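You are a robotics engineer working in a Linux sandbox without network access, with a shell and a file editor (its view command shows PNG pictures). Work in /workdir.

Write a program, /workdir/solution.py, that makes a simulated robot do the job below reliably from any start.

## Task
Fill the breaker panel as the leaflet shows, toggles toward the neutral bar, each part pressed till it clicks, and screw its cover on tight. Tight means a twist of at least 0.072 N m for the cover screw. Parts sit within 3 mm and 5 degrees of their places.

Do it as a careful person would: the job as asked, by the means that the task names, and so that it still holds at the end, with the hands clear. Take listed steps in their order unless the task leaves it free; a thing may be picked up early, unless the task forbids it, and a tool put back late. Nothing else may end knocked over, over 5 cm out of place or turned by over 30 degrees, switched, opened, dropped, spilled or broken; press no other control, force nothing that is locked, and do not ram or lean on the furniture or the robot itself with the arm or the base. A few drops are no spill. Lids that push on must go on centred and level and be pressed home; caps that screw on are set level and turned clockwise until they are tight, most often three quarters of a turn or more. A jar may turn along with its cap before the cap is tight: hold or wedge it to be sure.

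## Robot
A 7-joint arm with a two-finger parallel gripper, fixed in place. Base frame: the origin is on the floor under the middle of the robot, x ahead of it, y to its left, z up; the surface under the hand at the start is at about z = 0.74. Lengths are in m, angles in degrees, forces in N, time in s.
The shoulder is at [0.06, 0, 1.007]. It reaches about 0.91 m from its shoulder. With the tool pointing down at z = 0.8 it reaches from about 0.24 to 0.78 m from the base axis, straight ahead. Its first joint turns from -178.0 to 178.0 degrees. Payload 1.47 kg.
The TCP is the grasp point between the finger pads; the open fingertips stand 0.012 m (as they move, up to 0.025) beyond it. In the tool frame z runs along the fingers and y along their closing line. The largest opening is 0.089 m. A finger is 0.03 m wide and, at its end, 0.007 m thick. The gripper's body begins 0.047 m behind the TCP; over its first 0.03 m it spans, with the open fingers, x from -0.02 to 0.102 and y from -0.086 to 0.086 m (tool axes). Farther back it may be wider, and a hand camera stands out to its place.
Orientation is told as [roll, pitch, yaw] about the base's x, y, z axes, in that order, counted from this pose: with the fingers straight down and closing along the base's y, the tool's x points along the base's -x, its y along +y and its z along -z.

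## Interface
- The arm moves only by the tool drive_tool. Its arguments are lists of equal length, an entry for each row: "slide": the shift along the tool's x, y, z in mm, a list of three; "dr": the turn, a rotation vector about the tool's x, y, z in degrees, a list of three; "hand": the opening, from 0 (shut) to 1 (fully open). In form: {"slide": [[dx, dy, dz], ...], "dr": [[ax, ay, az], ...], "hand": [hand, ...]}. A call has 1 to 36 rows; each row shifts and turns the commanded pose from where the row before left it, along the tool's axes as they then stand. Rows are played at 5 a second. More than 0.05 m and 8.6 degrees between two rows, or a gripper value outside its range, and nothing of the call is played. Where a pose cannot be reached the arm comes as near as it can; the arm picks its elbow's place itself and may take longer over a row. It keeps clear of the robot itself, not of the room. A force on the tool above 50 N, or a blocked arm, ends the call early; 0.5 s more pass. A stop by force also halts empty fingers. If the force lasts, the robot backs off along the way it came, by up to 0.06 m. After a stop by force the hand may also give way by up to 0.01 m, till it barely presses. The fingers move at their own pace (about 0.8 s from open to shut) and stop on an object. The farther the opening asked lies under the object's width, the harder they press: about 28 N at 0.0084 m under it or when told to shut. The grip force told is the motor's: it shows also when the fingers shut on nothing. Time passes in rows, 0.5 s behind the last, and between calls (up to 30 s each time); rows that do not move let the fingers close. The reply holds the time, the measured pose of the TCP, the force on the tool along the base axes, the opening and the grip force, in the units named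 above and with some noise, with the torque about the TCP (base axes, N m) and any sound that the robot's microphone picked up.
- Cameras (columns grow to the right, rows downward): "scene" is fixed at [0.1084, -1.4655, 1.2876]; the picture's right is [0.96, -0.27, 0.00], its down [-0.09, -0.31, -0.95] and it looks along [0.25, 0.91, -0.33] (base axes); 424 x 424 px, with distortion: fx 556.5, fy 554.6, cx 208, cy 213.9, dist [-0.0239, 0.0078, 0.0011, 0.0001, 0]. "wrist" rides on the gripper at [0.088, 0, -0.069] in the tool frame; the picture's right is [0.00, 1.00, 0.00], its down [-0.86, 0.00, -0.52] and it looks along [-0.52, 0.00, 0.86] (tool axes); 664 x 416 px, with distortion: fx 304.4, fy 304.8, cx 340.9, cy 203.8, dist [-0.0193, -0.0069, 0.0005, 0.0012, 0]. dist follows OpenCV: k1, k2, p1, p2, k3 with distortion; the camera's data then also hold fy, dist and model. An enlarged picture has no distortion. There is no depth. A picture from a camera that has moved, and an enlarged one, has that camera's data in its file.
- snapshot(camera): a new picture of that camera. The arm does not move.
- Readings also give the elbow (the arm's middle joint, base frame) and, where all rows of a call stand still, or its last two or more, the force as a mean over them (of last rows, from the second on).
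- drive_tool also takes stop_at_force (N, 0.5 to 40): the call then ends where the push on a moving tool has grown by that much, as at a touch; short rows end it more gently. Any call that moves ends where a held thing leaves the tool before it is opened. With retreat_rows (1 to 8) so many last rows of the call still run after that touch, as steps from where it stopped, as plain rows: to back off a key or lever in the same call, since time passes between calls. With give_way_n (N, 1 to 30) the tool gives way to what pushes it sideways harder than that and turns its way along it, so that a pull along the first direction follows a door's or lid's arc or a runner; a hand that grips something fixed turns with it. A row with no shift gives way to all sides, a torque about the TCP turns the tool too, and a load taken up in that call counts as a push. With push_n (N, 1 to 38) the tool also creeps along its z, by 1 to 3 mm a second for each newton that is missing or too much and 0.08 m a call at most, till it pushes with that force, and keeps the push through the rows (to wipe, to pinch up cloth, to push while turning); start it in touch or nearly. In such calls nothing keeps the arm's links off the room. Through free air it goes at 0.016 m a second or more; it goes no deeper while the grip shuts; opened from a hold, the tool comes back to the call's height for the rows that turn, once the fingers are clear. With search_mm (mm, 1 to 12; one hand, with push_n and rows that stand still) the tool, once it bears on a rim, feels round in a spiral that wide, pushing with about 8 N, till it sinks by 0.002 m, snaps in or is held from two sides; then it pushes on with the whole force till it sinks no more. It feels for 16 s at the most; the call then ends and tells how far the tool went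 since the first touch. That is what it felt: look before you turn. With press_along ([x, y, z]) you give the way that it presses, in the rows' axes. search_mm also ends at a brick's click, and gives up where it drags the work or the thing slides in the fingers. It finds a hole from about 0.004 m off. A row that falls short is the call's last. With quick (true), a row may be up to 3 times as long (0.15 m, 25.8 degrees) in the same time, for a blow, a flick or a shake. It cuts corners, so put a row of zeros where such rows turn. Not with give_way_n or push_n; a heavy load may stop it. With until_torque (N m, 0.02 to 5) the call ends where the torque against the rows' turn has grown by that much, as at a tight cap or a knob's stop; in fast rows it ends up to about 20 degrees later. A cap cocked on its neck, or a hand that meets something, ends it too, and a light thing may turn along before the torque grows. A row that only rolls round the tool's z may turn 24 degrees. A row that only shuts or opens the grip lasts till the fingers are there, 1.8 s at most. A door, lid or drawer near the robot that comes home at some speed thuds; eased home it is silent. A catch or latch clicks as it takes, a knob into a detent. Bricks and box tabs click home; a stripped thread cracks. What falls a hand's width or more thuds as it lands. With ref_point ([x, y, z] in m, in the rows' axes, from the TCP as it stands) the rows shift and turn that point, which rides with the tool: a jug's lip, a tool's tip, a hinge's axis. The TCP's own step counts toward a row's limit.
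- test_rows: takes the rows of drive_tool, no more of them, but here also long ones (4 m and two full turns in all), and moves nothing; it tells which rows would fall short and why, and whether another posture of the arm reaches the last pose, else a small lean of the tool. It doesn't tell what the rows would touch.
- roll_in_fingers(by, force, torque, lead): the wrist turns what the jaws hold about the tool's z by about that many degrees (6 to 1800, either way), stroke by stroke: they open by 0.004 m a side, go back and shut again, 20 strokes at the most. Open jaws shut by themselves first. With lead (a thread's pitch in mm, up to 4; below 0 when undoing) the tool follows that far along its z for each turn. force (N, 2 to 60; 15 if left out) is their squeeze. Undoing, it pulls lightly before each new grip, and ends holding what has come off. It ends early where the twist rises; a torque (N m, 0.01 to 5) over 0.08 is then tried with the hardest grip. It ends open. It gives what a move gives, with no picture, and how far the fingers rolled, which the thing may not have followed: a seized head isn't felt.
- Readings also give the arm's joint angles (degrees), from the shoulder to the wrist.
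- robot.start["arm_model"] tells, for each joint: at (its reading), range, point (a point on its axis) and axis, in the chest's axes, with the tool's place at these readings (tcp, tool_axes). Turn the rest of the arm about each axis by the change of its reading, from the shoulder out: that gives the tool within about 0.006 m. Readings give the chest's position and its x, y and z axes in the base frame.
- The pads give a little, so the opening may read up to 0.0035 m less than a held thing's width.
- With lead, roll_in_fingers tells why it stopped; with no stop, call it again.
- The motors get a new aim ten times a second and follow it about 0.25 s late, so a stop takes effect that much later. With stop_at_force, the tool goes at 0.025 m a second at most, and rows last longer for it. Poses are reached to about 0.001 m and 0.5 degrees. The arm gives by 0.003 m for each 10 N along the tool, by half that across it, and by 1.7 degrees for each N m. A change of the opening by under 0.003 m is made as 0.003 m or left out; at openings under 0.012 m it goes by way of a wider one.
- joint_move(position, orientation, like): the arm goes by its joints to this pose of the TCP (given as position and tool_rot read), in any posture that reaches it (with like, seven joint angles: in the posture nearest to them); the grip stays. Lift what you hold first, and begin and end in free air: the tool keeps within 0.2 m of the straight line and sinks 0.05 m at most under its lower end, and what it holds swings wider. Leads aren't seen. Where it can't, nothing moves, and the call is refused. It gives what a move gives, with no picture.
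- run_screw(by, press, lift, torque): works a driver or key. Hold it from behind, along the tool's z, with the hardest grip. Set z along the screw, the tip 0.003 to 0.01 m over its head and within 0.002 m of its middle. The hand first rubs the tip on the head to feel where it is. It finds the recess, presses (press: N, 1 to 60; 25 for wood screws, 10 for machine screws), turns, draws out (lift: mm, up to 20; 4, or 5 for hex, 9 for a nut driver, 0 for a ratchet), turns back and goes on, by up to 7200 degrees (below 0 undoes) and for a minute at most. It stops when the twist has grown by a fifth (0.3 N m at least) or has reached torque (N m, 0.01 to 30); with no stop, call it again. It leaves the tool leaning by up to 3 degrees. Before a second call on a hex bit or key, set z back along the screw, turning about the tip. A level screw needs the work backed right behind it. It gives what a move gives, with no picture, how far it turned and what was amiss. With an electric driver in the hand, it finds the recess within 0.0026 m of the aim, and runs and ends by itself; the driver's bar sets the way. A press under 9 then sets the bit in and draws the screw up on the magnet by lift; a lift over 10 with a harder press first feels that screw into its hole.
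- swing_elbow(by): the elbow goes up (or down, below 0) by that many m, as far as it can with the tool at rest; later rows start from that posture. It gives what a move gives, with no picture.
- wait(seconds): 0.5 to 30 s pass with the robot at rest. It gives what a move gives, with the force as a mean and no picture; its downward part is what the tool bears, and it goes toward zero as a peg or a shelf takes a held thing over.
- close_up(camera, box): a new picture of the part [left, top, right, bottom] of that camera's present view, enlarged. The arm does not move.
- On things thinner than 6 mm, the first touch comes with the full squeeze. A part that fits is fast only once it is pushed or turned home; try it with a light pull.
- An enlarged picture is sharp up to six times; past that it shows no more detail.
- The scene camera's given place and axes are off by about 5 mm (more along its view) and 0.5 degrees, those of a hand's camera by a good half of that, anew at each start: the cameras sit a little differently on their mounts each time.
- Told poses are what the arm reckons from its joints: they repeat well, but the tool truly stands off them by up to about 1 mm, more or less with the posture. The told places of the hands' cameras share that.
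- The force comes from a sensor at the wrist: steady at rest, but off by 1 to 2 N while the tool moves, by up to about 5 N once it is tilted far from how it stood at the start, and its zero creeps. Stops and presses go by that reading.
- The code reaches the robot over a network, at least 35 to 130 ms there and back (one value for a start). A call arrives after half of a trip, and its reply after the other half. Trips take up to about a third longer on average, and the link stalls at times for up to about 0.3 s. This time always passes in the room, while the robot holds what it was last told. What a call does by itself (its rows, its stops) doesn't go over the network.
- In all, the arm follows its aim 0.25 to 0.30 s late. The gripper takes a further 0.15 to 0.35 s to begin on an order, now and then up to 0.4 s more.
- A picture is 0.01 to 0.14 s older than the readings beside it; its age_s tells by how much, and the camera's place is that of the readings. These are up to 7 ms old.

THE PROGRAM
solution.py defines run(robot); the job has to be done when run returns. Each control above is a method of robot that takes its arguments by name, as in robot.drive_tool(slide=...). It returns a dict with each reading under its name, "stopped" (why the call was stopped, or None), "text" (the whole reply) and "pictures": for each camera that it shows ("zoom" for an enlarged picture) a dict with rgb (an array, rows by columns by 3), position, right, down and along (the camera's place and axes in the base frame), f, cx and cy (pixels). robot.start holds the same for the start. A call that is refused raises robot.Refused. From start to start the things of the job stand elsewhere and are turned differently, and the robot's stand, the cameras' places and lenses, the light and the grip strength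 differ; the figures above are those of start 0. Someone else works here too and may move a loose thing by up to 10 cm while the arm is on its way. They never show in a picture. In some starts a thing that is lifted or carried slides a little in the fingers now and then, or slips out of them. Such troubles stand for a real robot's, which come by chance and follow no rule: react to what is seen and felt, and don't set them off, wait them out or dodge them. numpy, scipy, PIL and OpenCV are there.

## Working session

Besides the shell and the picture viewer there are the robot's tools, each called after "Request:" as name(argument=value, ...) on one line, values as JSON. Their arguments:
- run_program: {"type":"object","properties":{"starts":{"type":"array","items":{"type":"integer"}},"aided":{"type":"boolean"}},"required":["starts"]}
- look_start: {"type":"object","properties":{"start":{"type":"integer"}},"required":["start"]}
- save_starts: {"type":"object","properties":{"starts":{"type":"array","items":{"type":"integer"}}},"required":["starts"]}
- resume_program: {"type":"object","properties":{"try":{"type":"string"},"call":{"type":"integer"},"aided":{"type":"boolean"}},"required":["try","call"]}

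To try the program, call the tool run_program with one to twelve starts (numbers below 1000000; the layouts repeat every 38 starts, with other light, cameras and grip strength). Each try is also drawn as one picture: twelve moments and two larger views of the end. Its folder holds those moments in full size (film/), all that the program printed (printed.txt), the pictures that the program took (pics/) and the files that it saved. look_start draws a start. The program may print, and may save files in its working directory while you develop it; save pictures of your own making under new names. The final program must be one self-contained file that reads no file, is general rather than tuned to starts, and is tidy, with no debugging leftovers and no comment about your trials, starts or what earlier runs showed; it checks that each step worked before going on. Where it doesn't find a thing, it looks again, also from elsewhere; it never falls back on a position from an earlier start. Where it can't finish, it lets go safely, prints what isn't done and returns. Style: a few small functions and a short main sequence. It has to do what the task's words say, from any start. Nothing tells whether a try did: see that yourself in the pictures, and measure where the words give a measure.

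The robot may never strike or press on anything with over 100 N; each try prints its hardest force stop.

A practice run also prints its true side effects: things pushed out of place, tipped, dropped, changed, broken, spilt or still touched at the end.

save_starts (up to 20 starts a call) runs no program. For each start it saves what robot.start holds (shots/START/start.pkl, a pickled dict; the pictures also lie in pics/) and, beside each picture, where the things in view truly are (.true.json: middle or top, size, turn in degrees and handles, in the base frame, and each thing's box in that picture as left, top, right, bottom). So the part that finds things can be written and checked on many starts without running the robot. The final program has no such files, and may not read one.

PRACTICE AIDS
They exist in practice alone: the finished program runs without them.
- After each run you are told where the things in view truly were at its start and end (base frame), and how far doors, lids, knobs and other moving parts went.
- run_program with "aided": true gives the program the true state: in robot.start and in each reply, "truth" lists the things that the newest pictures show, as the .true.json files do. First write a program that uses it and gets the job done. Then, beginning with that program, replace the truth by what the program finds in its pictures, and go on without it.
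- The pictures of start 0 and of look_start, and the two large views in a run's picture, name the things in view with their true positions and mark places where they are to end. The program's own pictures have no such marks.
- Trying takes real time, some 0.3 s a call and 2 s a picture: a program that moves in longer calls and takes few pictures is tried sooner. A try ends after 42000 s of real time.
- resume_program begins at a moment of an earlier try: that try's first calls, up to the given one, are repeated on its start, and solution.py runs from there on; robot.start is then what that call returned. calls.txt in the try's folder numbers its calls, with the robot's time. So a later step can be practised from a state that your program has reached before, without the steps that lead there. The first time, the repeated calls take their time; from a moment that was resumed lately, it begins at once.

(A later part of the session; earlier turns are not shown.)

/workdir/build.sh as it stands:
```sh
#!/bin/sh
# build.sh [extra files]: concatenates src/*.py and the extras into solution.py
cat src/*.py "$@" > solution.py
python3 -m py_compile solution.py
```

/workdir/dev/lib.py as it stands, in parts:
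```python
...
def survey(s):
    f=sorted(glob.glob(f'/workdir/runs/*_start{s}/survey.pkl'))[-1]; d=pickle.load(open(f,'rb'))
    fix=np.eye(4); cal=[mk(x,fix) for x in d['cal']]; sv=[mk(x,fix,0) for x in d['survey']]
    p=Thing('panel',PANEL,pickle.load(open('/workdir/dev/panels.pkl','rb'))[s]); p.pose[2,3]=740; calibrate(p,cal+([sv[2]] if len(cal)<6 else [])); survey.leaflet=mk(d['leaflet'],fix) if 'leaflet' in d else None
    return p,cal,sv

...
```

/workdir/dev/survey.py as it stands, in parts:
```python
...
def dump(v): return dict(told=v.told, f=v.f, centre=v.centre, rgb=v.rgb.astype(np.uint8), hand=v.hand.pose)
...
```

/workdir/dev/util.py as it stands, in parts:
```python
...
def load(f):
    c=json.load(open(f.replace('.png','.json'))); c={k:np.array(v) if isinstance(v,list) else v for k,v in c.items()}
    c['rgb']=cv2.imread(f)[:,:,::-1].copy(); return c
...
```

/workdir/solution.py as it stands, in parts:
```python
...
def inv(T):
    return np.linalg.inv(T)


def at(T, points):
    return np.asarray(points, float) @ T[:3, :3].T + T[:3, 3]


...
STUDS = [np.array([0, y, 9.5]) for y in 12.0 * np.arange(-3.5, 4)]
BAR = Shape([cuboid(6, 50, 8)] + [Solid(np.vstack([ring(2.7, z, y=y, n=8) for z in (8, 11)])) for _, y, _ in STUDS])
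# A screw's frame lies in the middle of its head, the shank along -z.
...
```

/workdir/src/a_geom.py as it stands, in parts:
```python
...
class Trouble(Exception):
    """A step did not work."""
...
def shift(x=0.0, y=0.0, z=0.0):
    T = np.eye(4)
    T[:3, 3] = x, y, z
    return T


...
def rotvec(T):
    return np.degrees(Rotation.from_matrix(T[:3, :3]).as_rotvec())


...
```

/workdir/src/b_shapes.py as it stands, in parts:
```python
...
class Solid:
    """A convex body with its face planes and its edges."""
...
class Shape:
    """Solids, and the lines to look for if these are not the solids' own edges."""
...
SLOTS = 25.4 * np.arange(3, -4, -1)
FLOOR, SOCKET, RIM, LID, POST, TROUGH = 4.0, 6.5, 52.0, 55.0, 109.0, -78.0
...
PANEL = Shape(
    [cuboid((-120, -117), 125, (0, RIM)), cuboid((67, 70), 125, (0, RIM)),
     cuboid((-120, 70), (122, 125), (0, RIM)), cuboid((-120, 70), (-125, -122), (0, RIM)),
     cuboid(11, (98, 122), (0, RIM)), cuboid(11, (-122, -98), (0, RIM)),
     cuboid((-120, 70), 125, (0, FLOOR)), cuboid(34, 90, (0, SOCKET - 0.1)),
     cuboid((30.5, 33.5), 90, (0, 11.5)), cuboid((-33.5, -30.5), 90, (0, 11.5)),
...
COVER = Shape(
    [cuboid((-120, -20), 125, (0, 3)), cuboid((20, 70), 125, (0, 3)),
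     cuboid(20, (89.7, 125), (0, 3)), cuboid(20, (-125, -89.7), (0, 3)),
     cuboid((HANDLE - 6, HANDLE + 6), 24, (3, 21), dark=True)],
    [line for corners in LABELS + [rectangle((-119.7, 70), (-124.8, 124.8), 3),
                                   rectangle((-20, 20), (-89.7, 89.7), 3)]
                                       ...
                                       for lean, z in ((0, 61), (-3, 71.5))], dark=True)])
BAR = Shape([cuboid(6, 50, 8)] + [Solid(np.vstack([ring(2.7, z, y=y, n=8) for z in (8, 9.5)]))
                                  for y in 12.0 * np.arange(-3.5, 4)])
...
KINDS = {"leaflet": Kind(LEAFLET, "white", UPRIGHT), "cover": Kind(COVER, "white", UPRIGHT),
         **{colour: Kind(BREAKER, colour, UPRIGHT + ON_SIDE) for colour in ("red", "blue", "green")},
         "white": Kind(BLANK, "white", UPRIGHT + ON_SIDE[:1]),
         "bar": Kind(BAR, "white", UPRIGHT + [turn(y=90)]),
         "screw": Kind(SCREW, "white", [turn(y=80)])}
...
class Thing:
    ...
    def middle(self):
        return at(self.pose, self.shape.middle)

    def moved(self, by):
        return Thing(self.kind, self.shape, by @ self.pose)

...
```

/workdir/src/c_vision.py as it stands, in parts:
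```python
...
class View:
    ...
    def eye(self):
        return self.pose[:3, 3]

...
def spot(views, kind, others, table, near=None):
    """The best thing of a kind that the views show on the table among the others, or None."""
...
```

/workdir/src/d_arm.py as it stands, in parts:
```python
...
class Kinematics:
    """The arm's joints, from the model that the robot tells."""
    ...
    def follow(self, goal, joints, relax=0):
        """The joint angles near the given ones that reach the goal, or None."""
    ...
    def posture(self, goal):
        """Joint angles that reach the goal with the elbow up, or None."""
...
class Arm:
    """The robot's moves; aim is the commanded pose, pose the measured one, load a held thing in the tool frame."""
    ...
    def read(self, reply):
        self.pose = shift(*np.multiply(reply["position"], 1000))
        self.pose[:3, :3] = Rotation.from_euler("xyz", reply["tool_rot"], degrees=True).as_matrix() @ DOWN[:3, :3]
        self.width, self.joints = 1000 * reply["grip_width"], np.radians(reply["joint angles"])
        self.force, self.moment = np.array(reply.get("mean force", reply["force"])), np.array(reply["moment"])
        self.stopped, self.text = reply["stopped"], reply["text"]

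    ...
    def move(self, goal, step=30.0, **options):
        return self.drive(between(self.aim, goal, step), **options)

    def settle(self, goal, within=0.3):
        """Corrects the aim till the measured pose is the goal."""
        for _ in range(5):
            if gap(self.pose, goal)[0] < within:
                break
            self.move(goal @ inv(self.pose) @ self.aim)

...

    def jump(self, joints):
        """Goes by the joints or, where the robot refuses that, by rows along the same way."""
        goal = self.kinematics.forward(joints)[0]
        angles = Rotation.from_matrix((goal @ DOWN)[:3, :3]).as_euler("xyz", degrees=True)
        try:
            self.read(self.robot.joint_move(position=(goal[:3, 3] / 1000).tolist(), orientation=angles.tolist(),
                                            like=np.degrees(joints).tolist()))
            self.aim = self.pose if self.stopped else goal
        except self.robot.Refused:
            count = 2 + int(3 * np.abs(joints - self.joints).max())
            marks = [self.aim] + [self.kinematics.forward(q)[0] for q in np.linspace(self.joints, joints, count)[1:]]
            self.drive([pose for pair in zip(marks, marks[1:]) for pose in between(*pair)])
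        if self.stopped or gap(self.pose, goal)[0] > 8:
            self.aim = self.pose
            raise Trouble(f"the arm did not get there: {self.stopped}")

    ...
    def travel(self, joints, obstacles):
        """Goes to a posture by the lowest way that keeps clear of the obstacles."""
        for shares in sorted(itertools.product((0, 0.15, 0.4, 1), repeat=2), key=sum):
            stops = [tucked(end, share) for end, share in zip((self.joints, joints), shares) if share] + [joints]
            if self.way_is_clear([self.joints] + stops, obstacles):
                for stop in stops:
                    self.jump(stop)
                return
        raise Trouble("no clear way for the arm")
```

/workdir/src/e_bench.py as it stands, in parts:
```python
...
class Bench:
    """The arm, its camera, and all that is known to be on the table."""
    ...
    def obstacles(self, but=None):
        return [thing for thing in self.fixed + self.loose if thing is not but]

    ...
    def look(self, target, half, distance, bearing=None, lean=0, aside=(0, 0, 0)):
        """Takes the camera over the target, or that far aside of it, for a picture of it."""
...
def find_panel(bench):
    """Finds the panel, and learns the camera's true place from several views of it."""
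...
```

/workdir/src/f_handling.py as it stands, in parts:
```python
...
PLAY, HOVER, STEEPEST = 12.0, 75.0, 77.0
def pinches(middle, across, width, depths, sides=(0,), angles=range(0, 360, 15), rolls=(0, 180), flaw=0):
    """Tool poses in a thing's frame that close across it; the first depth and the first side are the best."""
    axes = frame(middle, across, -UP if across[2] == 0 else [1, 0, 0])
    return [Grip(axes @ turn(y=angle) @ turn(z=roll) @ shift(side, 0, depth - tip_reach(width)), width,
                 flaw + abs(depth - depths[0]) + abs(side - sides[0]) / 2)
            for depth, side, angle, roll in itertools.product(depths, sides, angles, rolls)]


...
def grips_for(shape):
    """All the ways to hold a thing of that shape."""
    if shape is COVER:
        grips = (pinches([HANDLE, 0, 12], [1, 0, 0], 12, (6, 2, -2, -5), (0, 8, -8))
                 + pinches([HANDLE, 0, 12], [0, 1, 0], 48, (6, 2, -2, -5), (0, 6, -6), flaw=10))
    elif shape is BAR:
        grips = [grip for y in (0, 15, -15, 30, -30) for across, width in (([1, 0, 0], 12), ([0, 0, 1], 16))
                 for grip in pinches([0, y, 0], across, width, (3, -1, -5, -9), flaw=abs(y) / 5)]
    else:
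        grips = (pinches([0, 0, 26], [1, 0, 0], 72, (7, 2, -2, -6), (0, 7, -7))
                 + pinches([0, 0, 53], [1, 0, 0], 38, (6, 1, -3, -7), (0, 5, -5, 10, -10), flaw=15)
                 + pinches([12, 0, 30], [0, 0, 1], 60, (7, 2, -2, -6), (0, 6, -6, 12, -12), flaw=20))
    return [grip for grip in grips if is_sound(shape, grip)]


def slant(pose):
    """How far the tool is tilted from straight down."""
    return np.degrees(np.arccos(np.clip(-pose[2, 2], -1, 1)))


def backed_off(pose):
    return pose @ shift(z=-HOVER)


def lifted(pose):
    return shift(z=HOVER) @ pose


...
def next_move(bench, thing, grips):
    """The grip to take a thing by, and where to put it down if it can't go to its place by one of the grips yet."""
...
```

View /tmp/a.png

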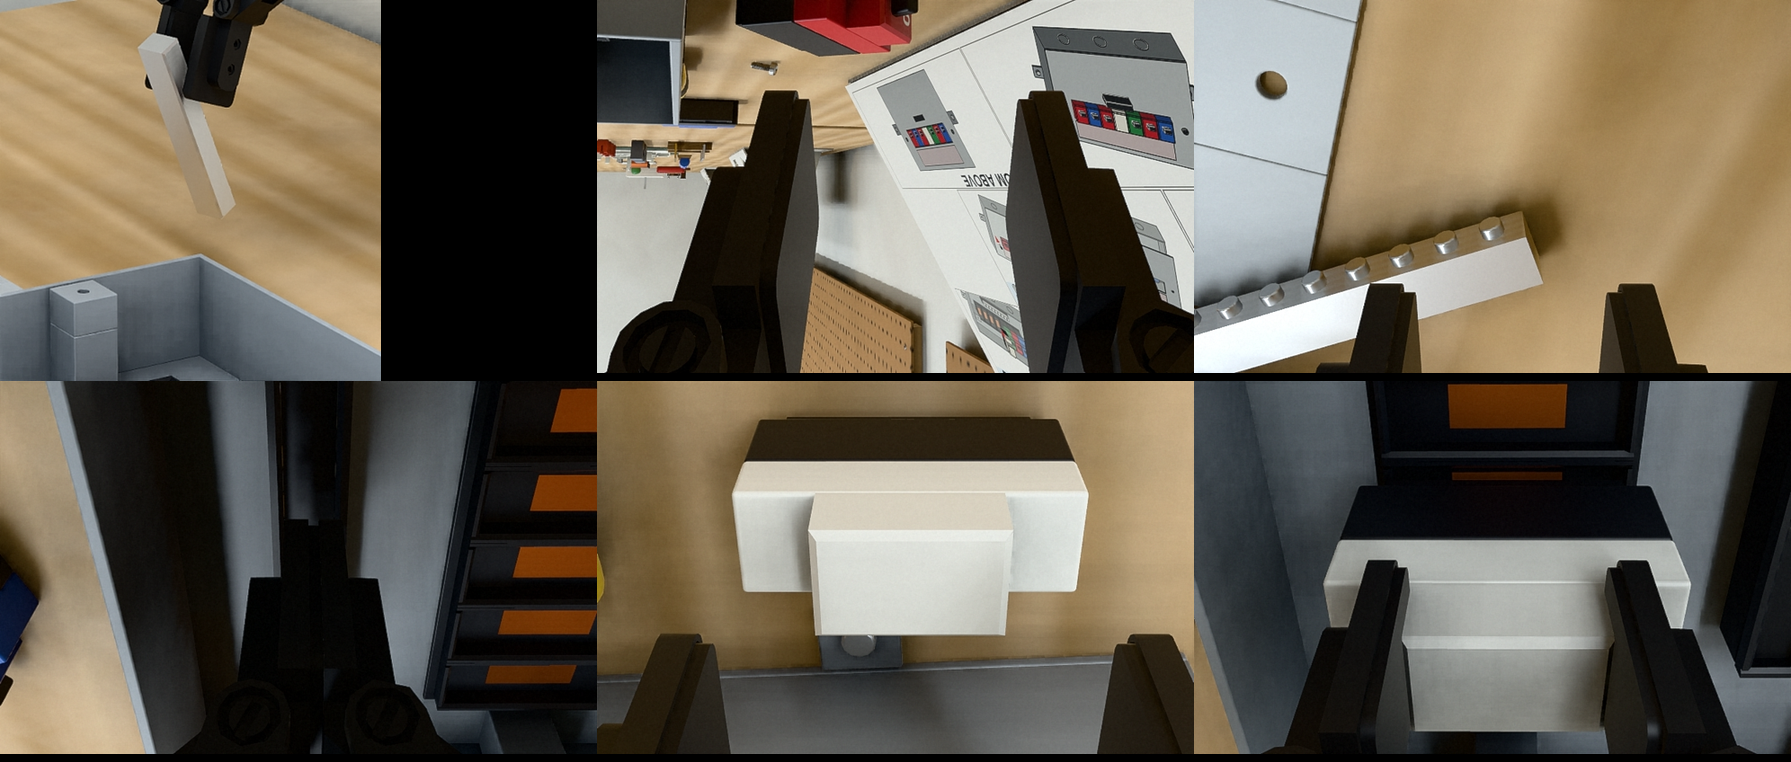

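```bash
cd /workdir; python3 - <<'E'
p='/workdir/src/b_shapes.py'; s=open(p).read()
s=s.replace("for z in (8, 9.5)]","for z in (8, 11)]")
open(p,'w').write(s)
p='/workdir/src/f_handling.py'; s=open(p).read()
s=s.replace('''    if shape is COVER:
        grips''','''    if shape is COVER:
        grips''').replace('''        grips = [grip for y in (0, 15''','''        shape = Shape(BAR.solids[:1])
        grips = [grip for y in (0, 15''')
s+='''

def locate(bench, kind):
    """Looks closely at the handiest part of a kind, and tells how it lies now."""
    known = [thing for thing in bench.loose if thing.kind == kind]
    if not known:
        raise Trouble(f"no {kind} part is in sight")
    old = min(known, key=lambda thing: np.linalg.norm(thing.middle[:2]) - 1000 * thing.pose[2, 2])
    reach = old.shape.radius + 60
    view = bench.look(old.middle, reach, 110 + 1.3 * reach)
    thing = spot([view], kind, bench.obstacles(old), bench.table, near=old.middle)
    if thing is None:
        raise Trouble(f"the {kind} part is no longer where it was")
    old.pose = thing.pose
    return old


def take(bench, thing, grip):
    """Checks a thing's place from just behind the grip, takes it and lifts it."""
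    arm, others = bench.arm, bench.obstacles(thing)
    arm.grip(grip.width + PLAY)
    pose = thing.pose @ grip.pose
    arm.travel(arm.kinematics.follow(backed_off(pose), arm.kinematics.posture(pose)), bench.obstacles())
    view = bench.picture(thing.middle, thing.shape.radius + 10)
    if fit(thing, [view], (3, 3, 0, 0, 0, 3), others, spans=(3, 1.5, 0.8)) < 0.4:
        raise Trouble(f"the {thing.kind} part is not where it was")
    pose = thing.pose @ grip.pose
    if arm.move(pose, 5, stop_at_force=5):
        raise Trouble(f"something is in the way to the {thing.kind} part")
    arm.settle(pose, 0.6)
    arm.grip(0)
    if abs(arm.width - grip.width) > 3:
        raise Trouble(f"the fingers missed the {thing.kind} part")
    bench.loose.remove(thing)
    arm.load = Thing(thing.kind, thing.shape, inv(grip.pose))
    arm.move(lifted(pose), 15)
    arm.check_load()


def carry(bench, goal):
    """Takes the load over its goal and sees how it sits in the fingers; gives the tool's pose for the goal."""
    arm = bench.arm
    pose = goal @ inv(arm.load.pose)
    joints = arm.kinematics.posture(pose)
    arm.travel(arm.kinematics.follow(lifted(pose), joints), bench.obstacles())
    held = arm.load.moved(arm.pose)
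    view = bench.picture(held.middle, held.shape.radius + 10)
    if fit(held, [view], (3, 0, 3, 0, 4, 0), spans=(4, 2, 1), axes=arm.pose) < 0.4:
        raise Trouble(f"the {held.kind} part has shifted in the fingers")
    arm.load = held.moved(inv(arm.pose))
    return goal @ inv(arm.load.pose)


def release(bench, things):
    """Opens the fingers, notes the load among the things, and backs off."""
    arm = bench.arm
    things.append(arm.load.moved(arm.pose))
    arm.load = None
    arm.grip(arm.width + PLAY)
    arm.move(backed_off(arm.aim), 15)
    return things[-1]


def put(bench, goal):
    """Sets the load down on the table."""
    arm = bench.arm
    pose = carry(bench, goal.pose)
    if arm.move(shift(z=4) @ pose, 5, stop_at_force=5):
        raise Trouble(f"something is in the way of the {goal.kind} part")
    arm.move(shift(z=-3) @ pose, 1, stop_at_force=2.5)
    thing = release(bench, bench.loose)
    thing.pose = goal.pose
    return thing


def fetch(bench, kind, grips):
    """Gets a part into the hand by one of the grips, by way of the table as often as that takes."""
    thing = locate(bench, kind)
    for _ in range(5):
        grip, goal = next_move(bench, thing, grips)
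        take(bench, thing, grip)
        if goal is None:
            return
        thing = put(bench, goal)
    raise Trouble(f"the {kind} part does not come upright")
'''
open(p,'w').write(s)

p='/workdir/src/d_arm.py'; s=open(p).read()
s=s.replace('''    def jump(self''','''    def check_load(self):
        if self.load and self.width < 4:
            lost, self.load = self.load, None
            raise Trouble(f"the {lost.kind} part has slipped out")

    def jump(self''').replace('''                    self.jump(stop)
''','''                    self.jump(stop)
                    self.check_load()
''')
open(p,'w').write(s)
E
cat > src/g_job.py <<'E'


# ---------------------------------------------------------------- the job

def press_home(bench, goal, aside):
    """Lowers the load that far aside of its neighbour, and presses it into its place till it clicks."""
    arm = bench.arm
    pose = carry(bench, goal)
    over = shift(z=7) @ pose
    beside = shift(*aside * goal[:3, 1]) @ over
    arm.move(lifted(beside))
    if arm.move(beside, 5, stop_at_force=5):
        raise Trouble(f"something is in the way of the {arm.load.kind} part")
    arm.settle(over)
    arm.move(shift(z=-22) @ arm.aim, 1.5, stop_at_force=38)
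    if "snap" not in arm.text:
        raise Trouble(f"the {arm.load.kind} part did not click")
    bench.wanted.remove(arm.load.kind)
    release(bench, bench.fixed).pose = goal


def fit_bar(bench):
    fetch(bench, "bar", pinches([0, 0, 0], [1, 0, 0], 12, [0], angles=[0]))
    goal = bench.panel.pose @ shift(TROUGH, 0, 26)
    press_home(bench, goal, 0)


def fit_breaker(bench, kind, y):
    fetch(bench, kind, pinches([0, 0, 53], [1, 0, 0], 38, [7], [5], angles=[0], rolls=[180]))
    press_home(bench, bench.panel.pose @ shift(0, y, SOCKET), -3)
E
cat > dev/debug.py <<'E'

# ======== dev only
import pickle, time, sys, glob, traceback
class Rec:
    def __init__(s,r): s.r=r; s.start=r.start; s.Refused=r.Refused; s.n=0; s.clock=0; s.log=open('log.txt','w'); s.views=[]
    def __getattr__(s,name):
        f=getattr(s.r,name)
        def g(**k):
            try: r=f(**k)
            except s.Refused as e: s.log.write(f'   refused {name} {str(e)[:80]}\n'); raise
            s.n+=1; s.clock=r.get('clock',s.clock); s.last=r
            if 'position' in r:
                ex=[l[:70] for l in r['text'].split('\n') if not l.startswith(('clock','position','tool_rot','force','mean force','moment','grip_','joint','elbow','chest'))]
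                o={a:b for a,b in k.items() if a not in('slide','dr','hand','position','orientation','like')}
                s.log.write(f"  {s.n} {s.clock} {name[:5]}{len(k.get('hand',[]))} {o or ''} {np.round(np.multiply(r['position'],1000),1).tolist()} {r['tool_rot']} F{r.get('mean force',r['force'])} M{r['moment']} w{r['grip_width']*1000:.1f} {ex or ''}\n"); s.log.flush()
            return r
        return g
R=None
def log(*a):
    t=' '.join(str(np.round(x,2).tolist()) if isinstance(x,(np.ndarray,float,np.floating)) else str(x) for x in a); R.log.write(f'[{R.n} {R.clock}] {t}\n'); R.log.flush()
def six(T): return np.r_[T[:3,3],rotvec(T)].round(1)
_pic=Bench.picture
def picture(s,*a,**k):
    v=_pic(s,*a,**k); v.n=R.n; cv2.imwrite(f'v{R.n:04d}.png',v.rgb.astype(np.uint8)[:,:,::-1])
    R.views.append(dict(n=R.n,told=v.told,f=v.f,centre=v.centre,hand=v.hand.pose,w=s.arm.width,fix=s.fix.copy(),who=sys._getframe(1).f_code.co_name+'<'+sys._getframe(2).f_code.co_name,things=freeze(s.fixed+s.loose),load=freeze([s.arm.load] if s.arm.load else []),table=freeze([s.table] if s.table else []),fits=[]))
    pickle.dump(R.views,open('views.pkl','wb')); return v
Bench.picture=picture
def freeze(ts): return [(x.kind,x.pose.copy(),None if x.shape is PANEL or (x.kind in KINDS and x.shape is KINDS[x.kind].shape) else [o.corners for o in x.shape.solids]) for x in ts]
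def thaw(ts): return [Thing(k,Shape([Solid(x) for x in c]) if c else PANEL if k=='panel' else KINDS[k].shape,P) for k,P,c in ts]
_fit=fit
def fit(thing,views,slack,*a,**k):
    P=thing.pose.copy(); q=_fit(thing,views,slack,*a,**k); who=sys._getframe(1).f_code.co_name
    if who not in('spot','calibrate','leaflet_in'):
        A=k.get('axes'); A=np.eye(4) if A is None else A; C=shift(*at(P,thing.shape.middle)); C[:3,:3]=A[:3,:3]
        log('fit',who,thing.kind,'q',q,six(inv(C)@thing.pose@inv(P)@C)); R.views[-1]['fits'].append((thing.kind,P,thing.pose.copy(),q)); pickle.dump(R.views,open('views.pkl','wb'))
    return q
def traced(name):
    f=globals()[name]
    def g(*a,**k):
        t=time.process_time()
        try: r=f(*a,**k)
        except Trouble as e: log(name,'TROUBLE',e); raise
        if name=='next_move': log(name,a[1].kind,a[1].middle.round(),'w',r[0].width,'flaw',r[0].flaw,'slant',slant(a[1].pose@r[0].pose),*(('->',slant(r[1].pose@r[0].pose),r[1].middle.round()) if r[1] else ()),'cpu',time.process_time()-t)
        elif name=='locate': log(name,r.kind,r.middle.round(1),'up',r.pose[2,:3].round(1))
        elif name=='survey': log(name,[(x.kind,*x.middle[:2].round().astype(int).tolist()) for x in a[0].loose],'cpu',time.process_time()-t)
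        elif name=='calibrate': log(name,r,six(a[0].pose))
        return r
    globals()[name]=g
for name in ('next_move','locate','survey','calibrate'): traced(name)
def checkpoint(b,tag):
    pickle.dump(dict(n=R.n,fix=b.fix,mount=b.mount,lens={k:v for k,v in b.lens.items()},fixed=freeze(b.fixed),loose=freeze(b.loose),table=freeze([b.table]),wanted=b.wanted,aim=b.arm.aim,opening=b.arm.opening,pose=b.arm.pose,kin=b.arm.kinematics.__dict__,last={k:v for k,v in R.last.items() if k!='pictures'},arm={k:getattr(b.arm,k) for k in('pose','width','joints','force','moment','stopped','text')}),open(f'ck_{tag}.pkl','wb')); log('CHECKPOINT',tag)
def restore(robot,path):
    d=pickle.load(open(path,'rb')); b=Bench.__new__(Bench); a=b.arm=Arm.__new__(Arm); a.robot=b.robot=robot; a.kinematics=Kinematics.__new__(Kinematics); a.kinematics.__dict__=d['kin']; a.load=None
    a.__dict__.update(d['arm']); a.aim=d['aim']; a.opening=d['opening']; b.fix=d['fix']; b.mount=d['mount']; b.lens=d['lens']; b.fixed=thaw(d['fixed']); b.loose=thaw(d['loose']); b.table=thaw(d['table'])[0]; b.panel=b.fixed[1]; b.wanted=d['wanted']; b.surveys=1; R.n=d['n']
    return b
E
cat > dev/m1.py <<'E'
def run(robot):
    global R; R=robot=Rec(robot)
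    b=Bench(robot); find_panel(b); survey(b); checkpoint(b,'survey')
    try:
        fit_breaker(b,'blue',SLOTS[0]); checkpoint(b,'blue')
        fit_breaker(b,'red',SLOTS[1]); checkpoint(b,'red')
        fit_bar(b); checkpoint(b,'bar')
    except Trouble as e: print(e); log('END',e)
E
python3 - <<'E'
exec(open('/workdir/dev/lib.py').read())
print(pinches([0, 0, 53], [1, 0, 0], 38, [7], [5], angles=[0], rolls=[180])[0].pose.round(1))
E
./build.sh dev/debug.py dev/m1.py
```

```text
[[ 0.  -1.   0.   0. ]
 [-1.  -0.   0.  -5. ]
 [ 0.   0.  -1.  70.1]
 [ 0.   0.   0.   1. ]]
```

Request:
run_program(starts=[9,15,16,18])

```text
start 9: the program ran to its end; ended at 81 s after 43 calls; force stops 0; side effects: none; picture: runs/021_start9/film.png
truly, at the start (base frame, m): panel cover middle [0.453, 0.23, 0.75], turned -179.0 degrees; fifteen amp breaker middle [0.624, -0.488, 0.752], turned 89.0 degrees; twenty amp breaker middle [0.347, 0.041, 0.752], turned 47.0 degrees; thirty amp breaker middle [0.401, -0.44, 0.752], turned 23.0 degrees; blank filler middle [0.493, -0.224, 0.77], turned -93.0 degrees; twenty amp breaker middle [0.334, -0.432, 0.752], turned 103.0 degrees; fifteen amp breaker middle [0.33, -0.081, 0.752], turned 108.0 degrees; twenty amp breaker middle [0.671, -0.021, 0.752], turned -144.0 degrees; neutral bar middle [0.656, 0.196, 0.746], turned -163.0 degrees; cover screw middle [0.659, -0.231, 0.744], turned -164.0 degrees; cover screw middle [0.352, -0.196, 0.743], turned -169.0 degrees
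truly, at the end (base frame, m): panel cover middle [0.453, 0.23, 0.75], turned -179.0 degrees; fifteen amp breaker middle [0.624, -0.488, 0.752], turned 89.0 degrees; twenty amp breaker middle [0.347, 0.041, 0.752], turned 47.0 degrees; thirty amp breaker middle [0.401, -0.44, 0.752], turned 23.0 degrees; blank filler middle [0.493, -0.224, 0.77], turned -93.0 degrees; twenty amp breaker middle [0.334, -0.432, 0.752], turned 103.0 degrees; fifteen amp breaker middle [0.298, -0.046, 0.752], turned 107.0 degrees; twenty amp breaker middle [0.671, -0.021, 0.752], turned -144.0 degrees; neutral bar middle [0.656, 0.196, 0.746], turned -163.0 degrees; cover screw middle [0.659, -0.231, 0.744], turned -164.0 degrees; cover screw middle [0.352, -0.196, 0.743], turned -169.0 degrees; cross screwdriver middle [0.596, -0.289, 0.755], turned -86.0 degrees
the blue part has slipped out

start 15: the program ran to its end; ended at 121 s after 63 calls; force stops 0; side effects: panel slot5 is still touched; picture: runs/021_start15/film.png
truly, at the start (base frame, m): panel cover middle [0.436, 0.327, 0.75], turned -22.0 degrees; fifteen amp breaker middle [0.67, 0.052, 0.752], turned -14.0 degrees; twenty amp breaker middle [0.34, -0.42, 0.752], turned 121.0 degrees; thirty amp breaker middle [0.527, -0.334, 0.752], turned -134.0 degrees; blank filler middle [0.548, -0.21, 0.752], turned 146.0 degrees; twenty amp breaker middle [0.352, -0.148, 0.752], turned -159.0 degrees; fifteen amp breaker middle [0.442, -0.18, 0.776], turned 107.0 degrees; twenty amp breaker middle [0.471, -0.522, 0.752], turned 128.0 degrees; neutral bar middle [0.673, 0.188, 0.746], turned 92.0 degrees; cover screw middle [0.408, -0.314, 0.743], turned 122.0 degrees; cover screw middle [0.434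, -0.375, 0.743], turned 164.0 degrees; cross screwdriver middle [0.652, -0.284, 0.755], turned -98.0 degrees; breaker panel leaflet middle [0.84, -0.057, 0.873], turned -93.0 degrees
truly, at the end (base frame, m): panel cover middle [0.436, 0.327, 0.75], turned -22.0 degrees; fifteen amp breaker middle [0.67, 0.052, 0.752], turned -14.0 degrees; twenty amp breaker middle [0.34, -0.42, 0.752], turned 121.0 degrees; thirty amp breaker middle [0.527, -0.334, 0.752], turned -134.0 degrees; blank filler middle [0.548, -0.21, 0.752], turned 146.0 degrees; twenty amp breaker middle [0.352, -0.148, 0.752], turned -159.0 degrees; fifteen amp breaker middle [0.535, 0.046, 0.783], turned -90.0 degrees; twenty amp breaker middle [0.471, -0.522, 0.752], turned 128.0 degrees; neutral bar middle [0.673, 0.188, 0.746], turned 92.0 degrees; cover screw middle [0.408, -0.314, 0.743], turned 122.0 degrees; cover screw middle [0.434, -0.375, 0.743], turned 164.0 degrees; breaker panel leaflet middle [0.84, -0.057, 0.873], turned -93.0 degrees; cross screwdriver middle [0.652, -0.284, 0.755], turned -98.0 degrees
the blue part did not click

start 16: the program ran to its end; ended at 129 s after 67 calls; force stops 0; side effects: none; picture: runs/021_start16/film.png
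truly, at the start (base frame, m): panel cover middle [0.128, 0.582, 0.75], turned -114.0 degrees; fifteen amp breaker middle [0.567, 0.041, 0.752], turned -56.0 degrees; twenty amp breaker middle [0.72, -0.006, 0.752], turned 15.0 degrees; thirty amp breaker middle [0.613, 0.179, 0.752], turned -68.0 degrees; blank filler middle [0.576, 0.397, 0.752], turned -134.0 degrees; twenty amp breaker middle [0.622, -0.096, 0.752], turned -34.0 degrees; fifteen amp breaker middle [0.366, 0.172, 0.752], turned -135.0 degrees; twenty amp breaker middle [0.452, 0.083, 0.752], turned -70.0 degrees; neutral bar middle [0.274, 0.715, 0.746], turned 137.0 degrees; cover screw middle [0.526, 0.141, 0.743], turned -99.0 degrees; cover screw middle [0.655, 0.049, 0.743], turned -157.0 degrees; cross screwdriver middle [0.711, 0.238, 0.755], turned -38.0 degrees; breaker panel leaflet middle [0.565, 0.651, 0.873], turned -53.0 degrees
truly, at the end (base frame, m): panel cover middle [0.128, 0.582, 0.75], turned -114.0 degrees; fifteen amp breaker middle [0.567, 0.041, 0.752], turned -56.0 degrees; twenty amp breaker middle [0.72, -0.006, 0.752], turned 15.0 degrees; thirty amp breaker middle [0.613, 0.179, 0.752], turned -68.0 degrees; blank filler middle [0.576, 0.397, 0.752], turned -134.0 degrees; twenty amp breaker middle [0.622, -0.096, 0.752], turned -34.0 degrees; twenty amp breaker middle [0.407, 0.155, 0.752], turned -75.0 degrees; neutral bar middle [0.274, 0.715, 0.746], turned 137.0 degrees; cover screw middle [0.526, 0.141, 0.743], turned -99.0 degrees; cover screw middle [0.655, 0.049, 0.743], turned -157.0 degrees; cross screwdriver middle [0.711, 0.238, 0.755], turned -38.0 degrees
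the red part is not where it was

start 18: the program ran to its end; ended at 122 s after 66 calls; force stops 0; side effects: panel slot5 is still touched; picture: runs/021_start18/film.png
truly, at the start (base frame, m): panel cover middle [0.392, 0.247, 0.75], turned -101.0 degrees; fifteen amp breaker middle [0.607, -0.169, 0.752], turned -50.0 degrees; twenty amp breaker middle [0.294, -0.029, 0.752], turned 86.0 degrees; thirty amp breaker middle [0.298, -0.168, 0.752], turned 61.0 degrees; blank filler middle [0.288, -0.562, 0.752], turned 28.0 degrees; twenty amp breaker middle [0.611, -0.551, 0.752], turned -25.0 degrees; fifteen amp breaker middle [0.296, -0.439, 0.752], turned -5.0 degrees; twenty amp breaker middle [0.333, -0.299, 0.752], turned 101.0 degrees; neutral bar middle [0.594, 0.1, 0.746], turned 36.0 degrees; cover screw middle [0.339, -0.372, 0.743], turned -176.0 degrees; cover screw middle [0.395, -0.245, 0.743], turned 157.0 degrees; cross screwdriver middle [0.539, -0.351, 0.755], turned -67.0 degrees; breaker panel leaflet middle [0.781, -0.09, 0.873], turned -91.0 degrees
truly, at the end (base frame, m): panel cover middle [0.392, 0.247, 0.75], turned -101.0 degrees; fifteen amp breaker middle [0.607, -0.169, 0.752], turned -50.0 degrees; twenty amp breaker middle [0.294, -0.029, 0.752], turned 86.0 degrees; thirty amp breaker middle [0.298, -0.168, 0.752], turned 61.0 degrees; blank filler middle [0.288, -0.562, 0.752], turned 28.0 degrees; twenty amp breaker middle [0.611, -0.551, 0.752], turned -25.0 degrees; fifteen amp breaker middle [0.486, -0.005, 0.787], turned -90.0 degrees; twenty amp breaker middle [0.333, -0.299, 0.752], turned 101.0 degrees; neutral bar middle [0.594, 0.1, 0.746], turned 36.0 degrees; cover screw middle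 [0.339, -0.372, 0.743], turned -176.0 degrees; cover screw middle [0.395, -0.245, 0.743], turned 157.0 degrees; breaker panel leaflet middle [0.781, -0.09, 0.873], turned -91.0 degrees; cross screwdriver middle [0.539, -0.351, 0.755], turned -67.0 degrees
the blue part did not click
```

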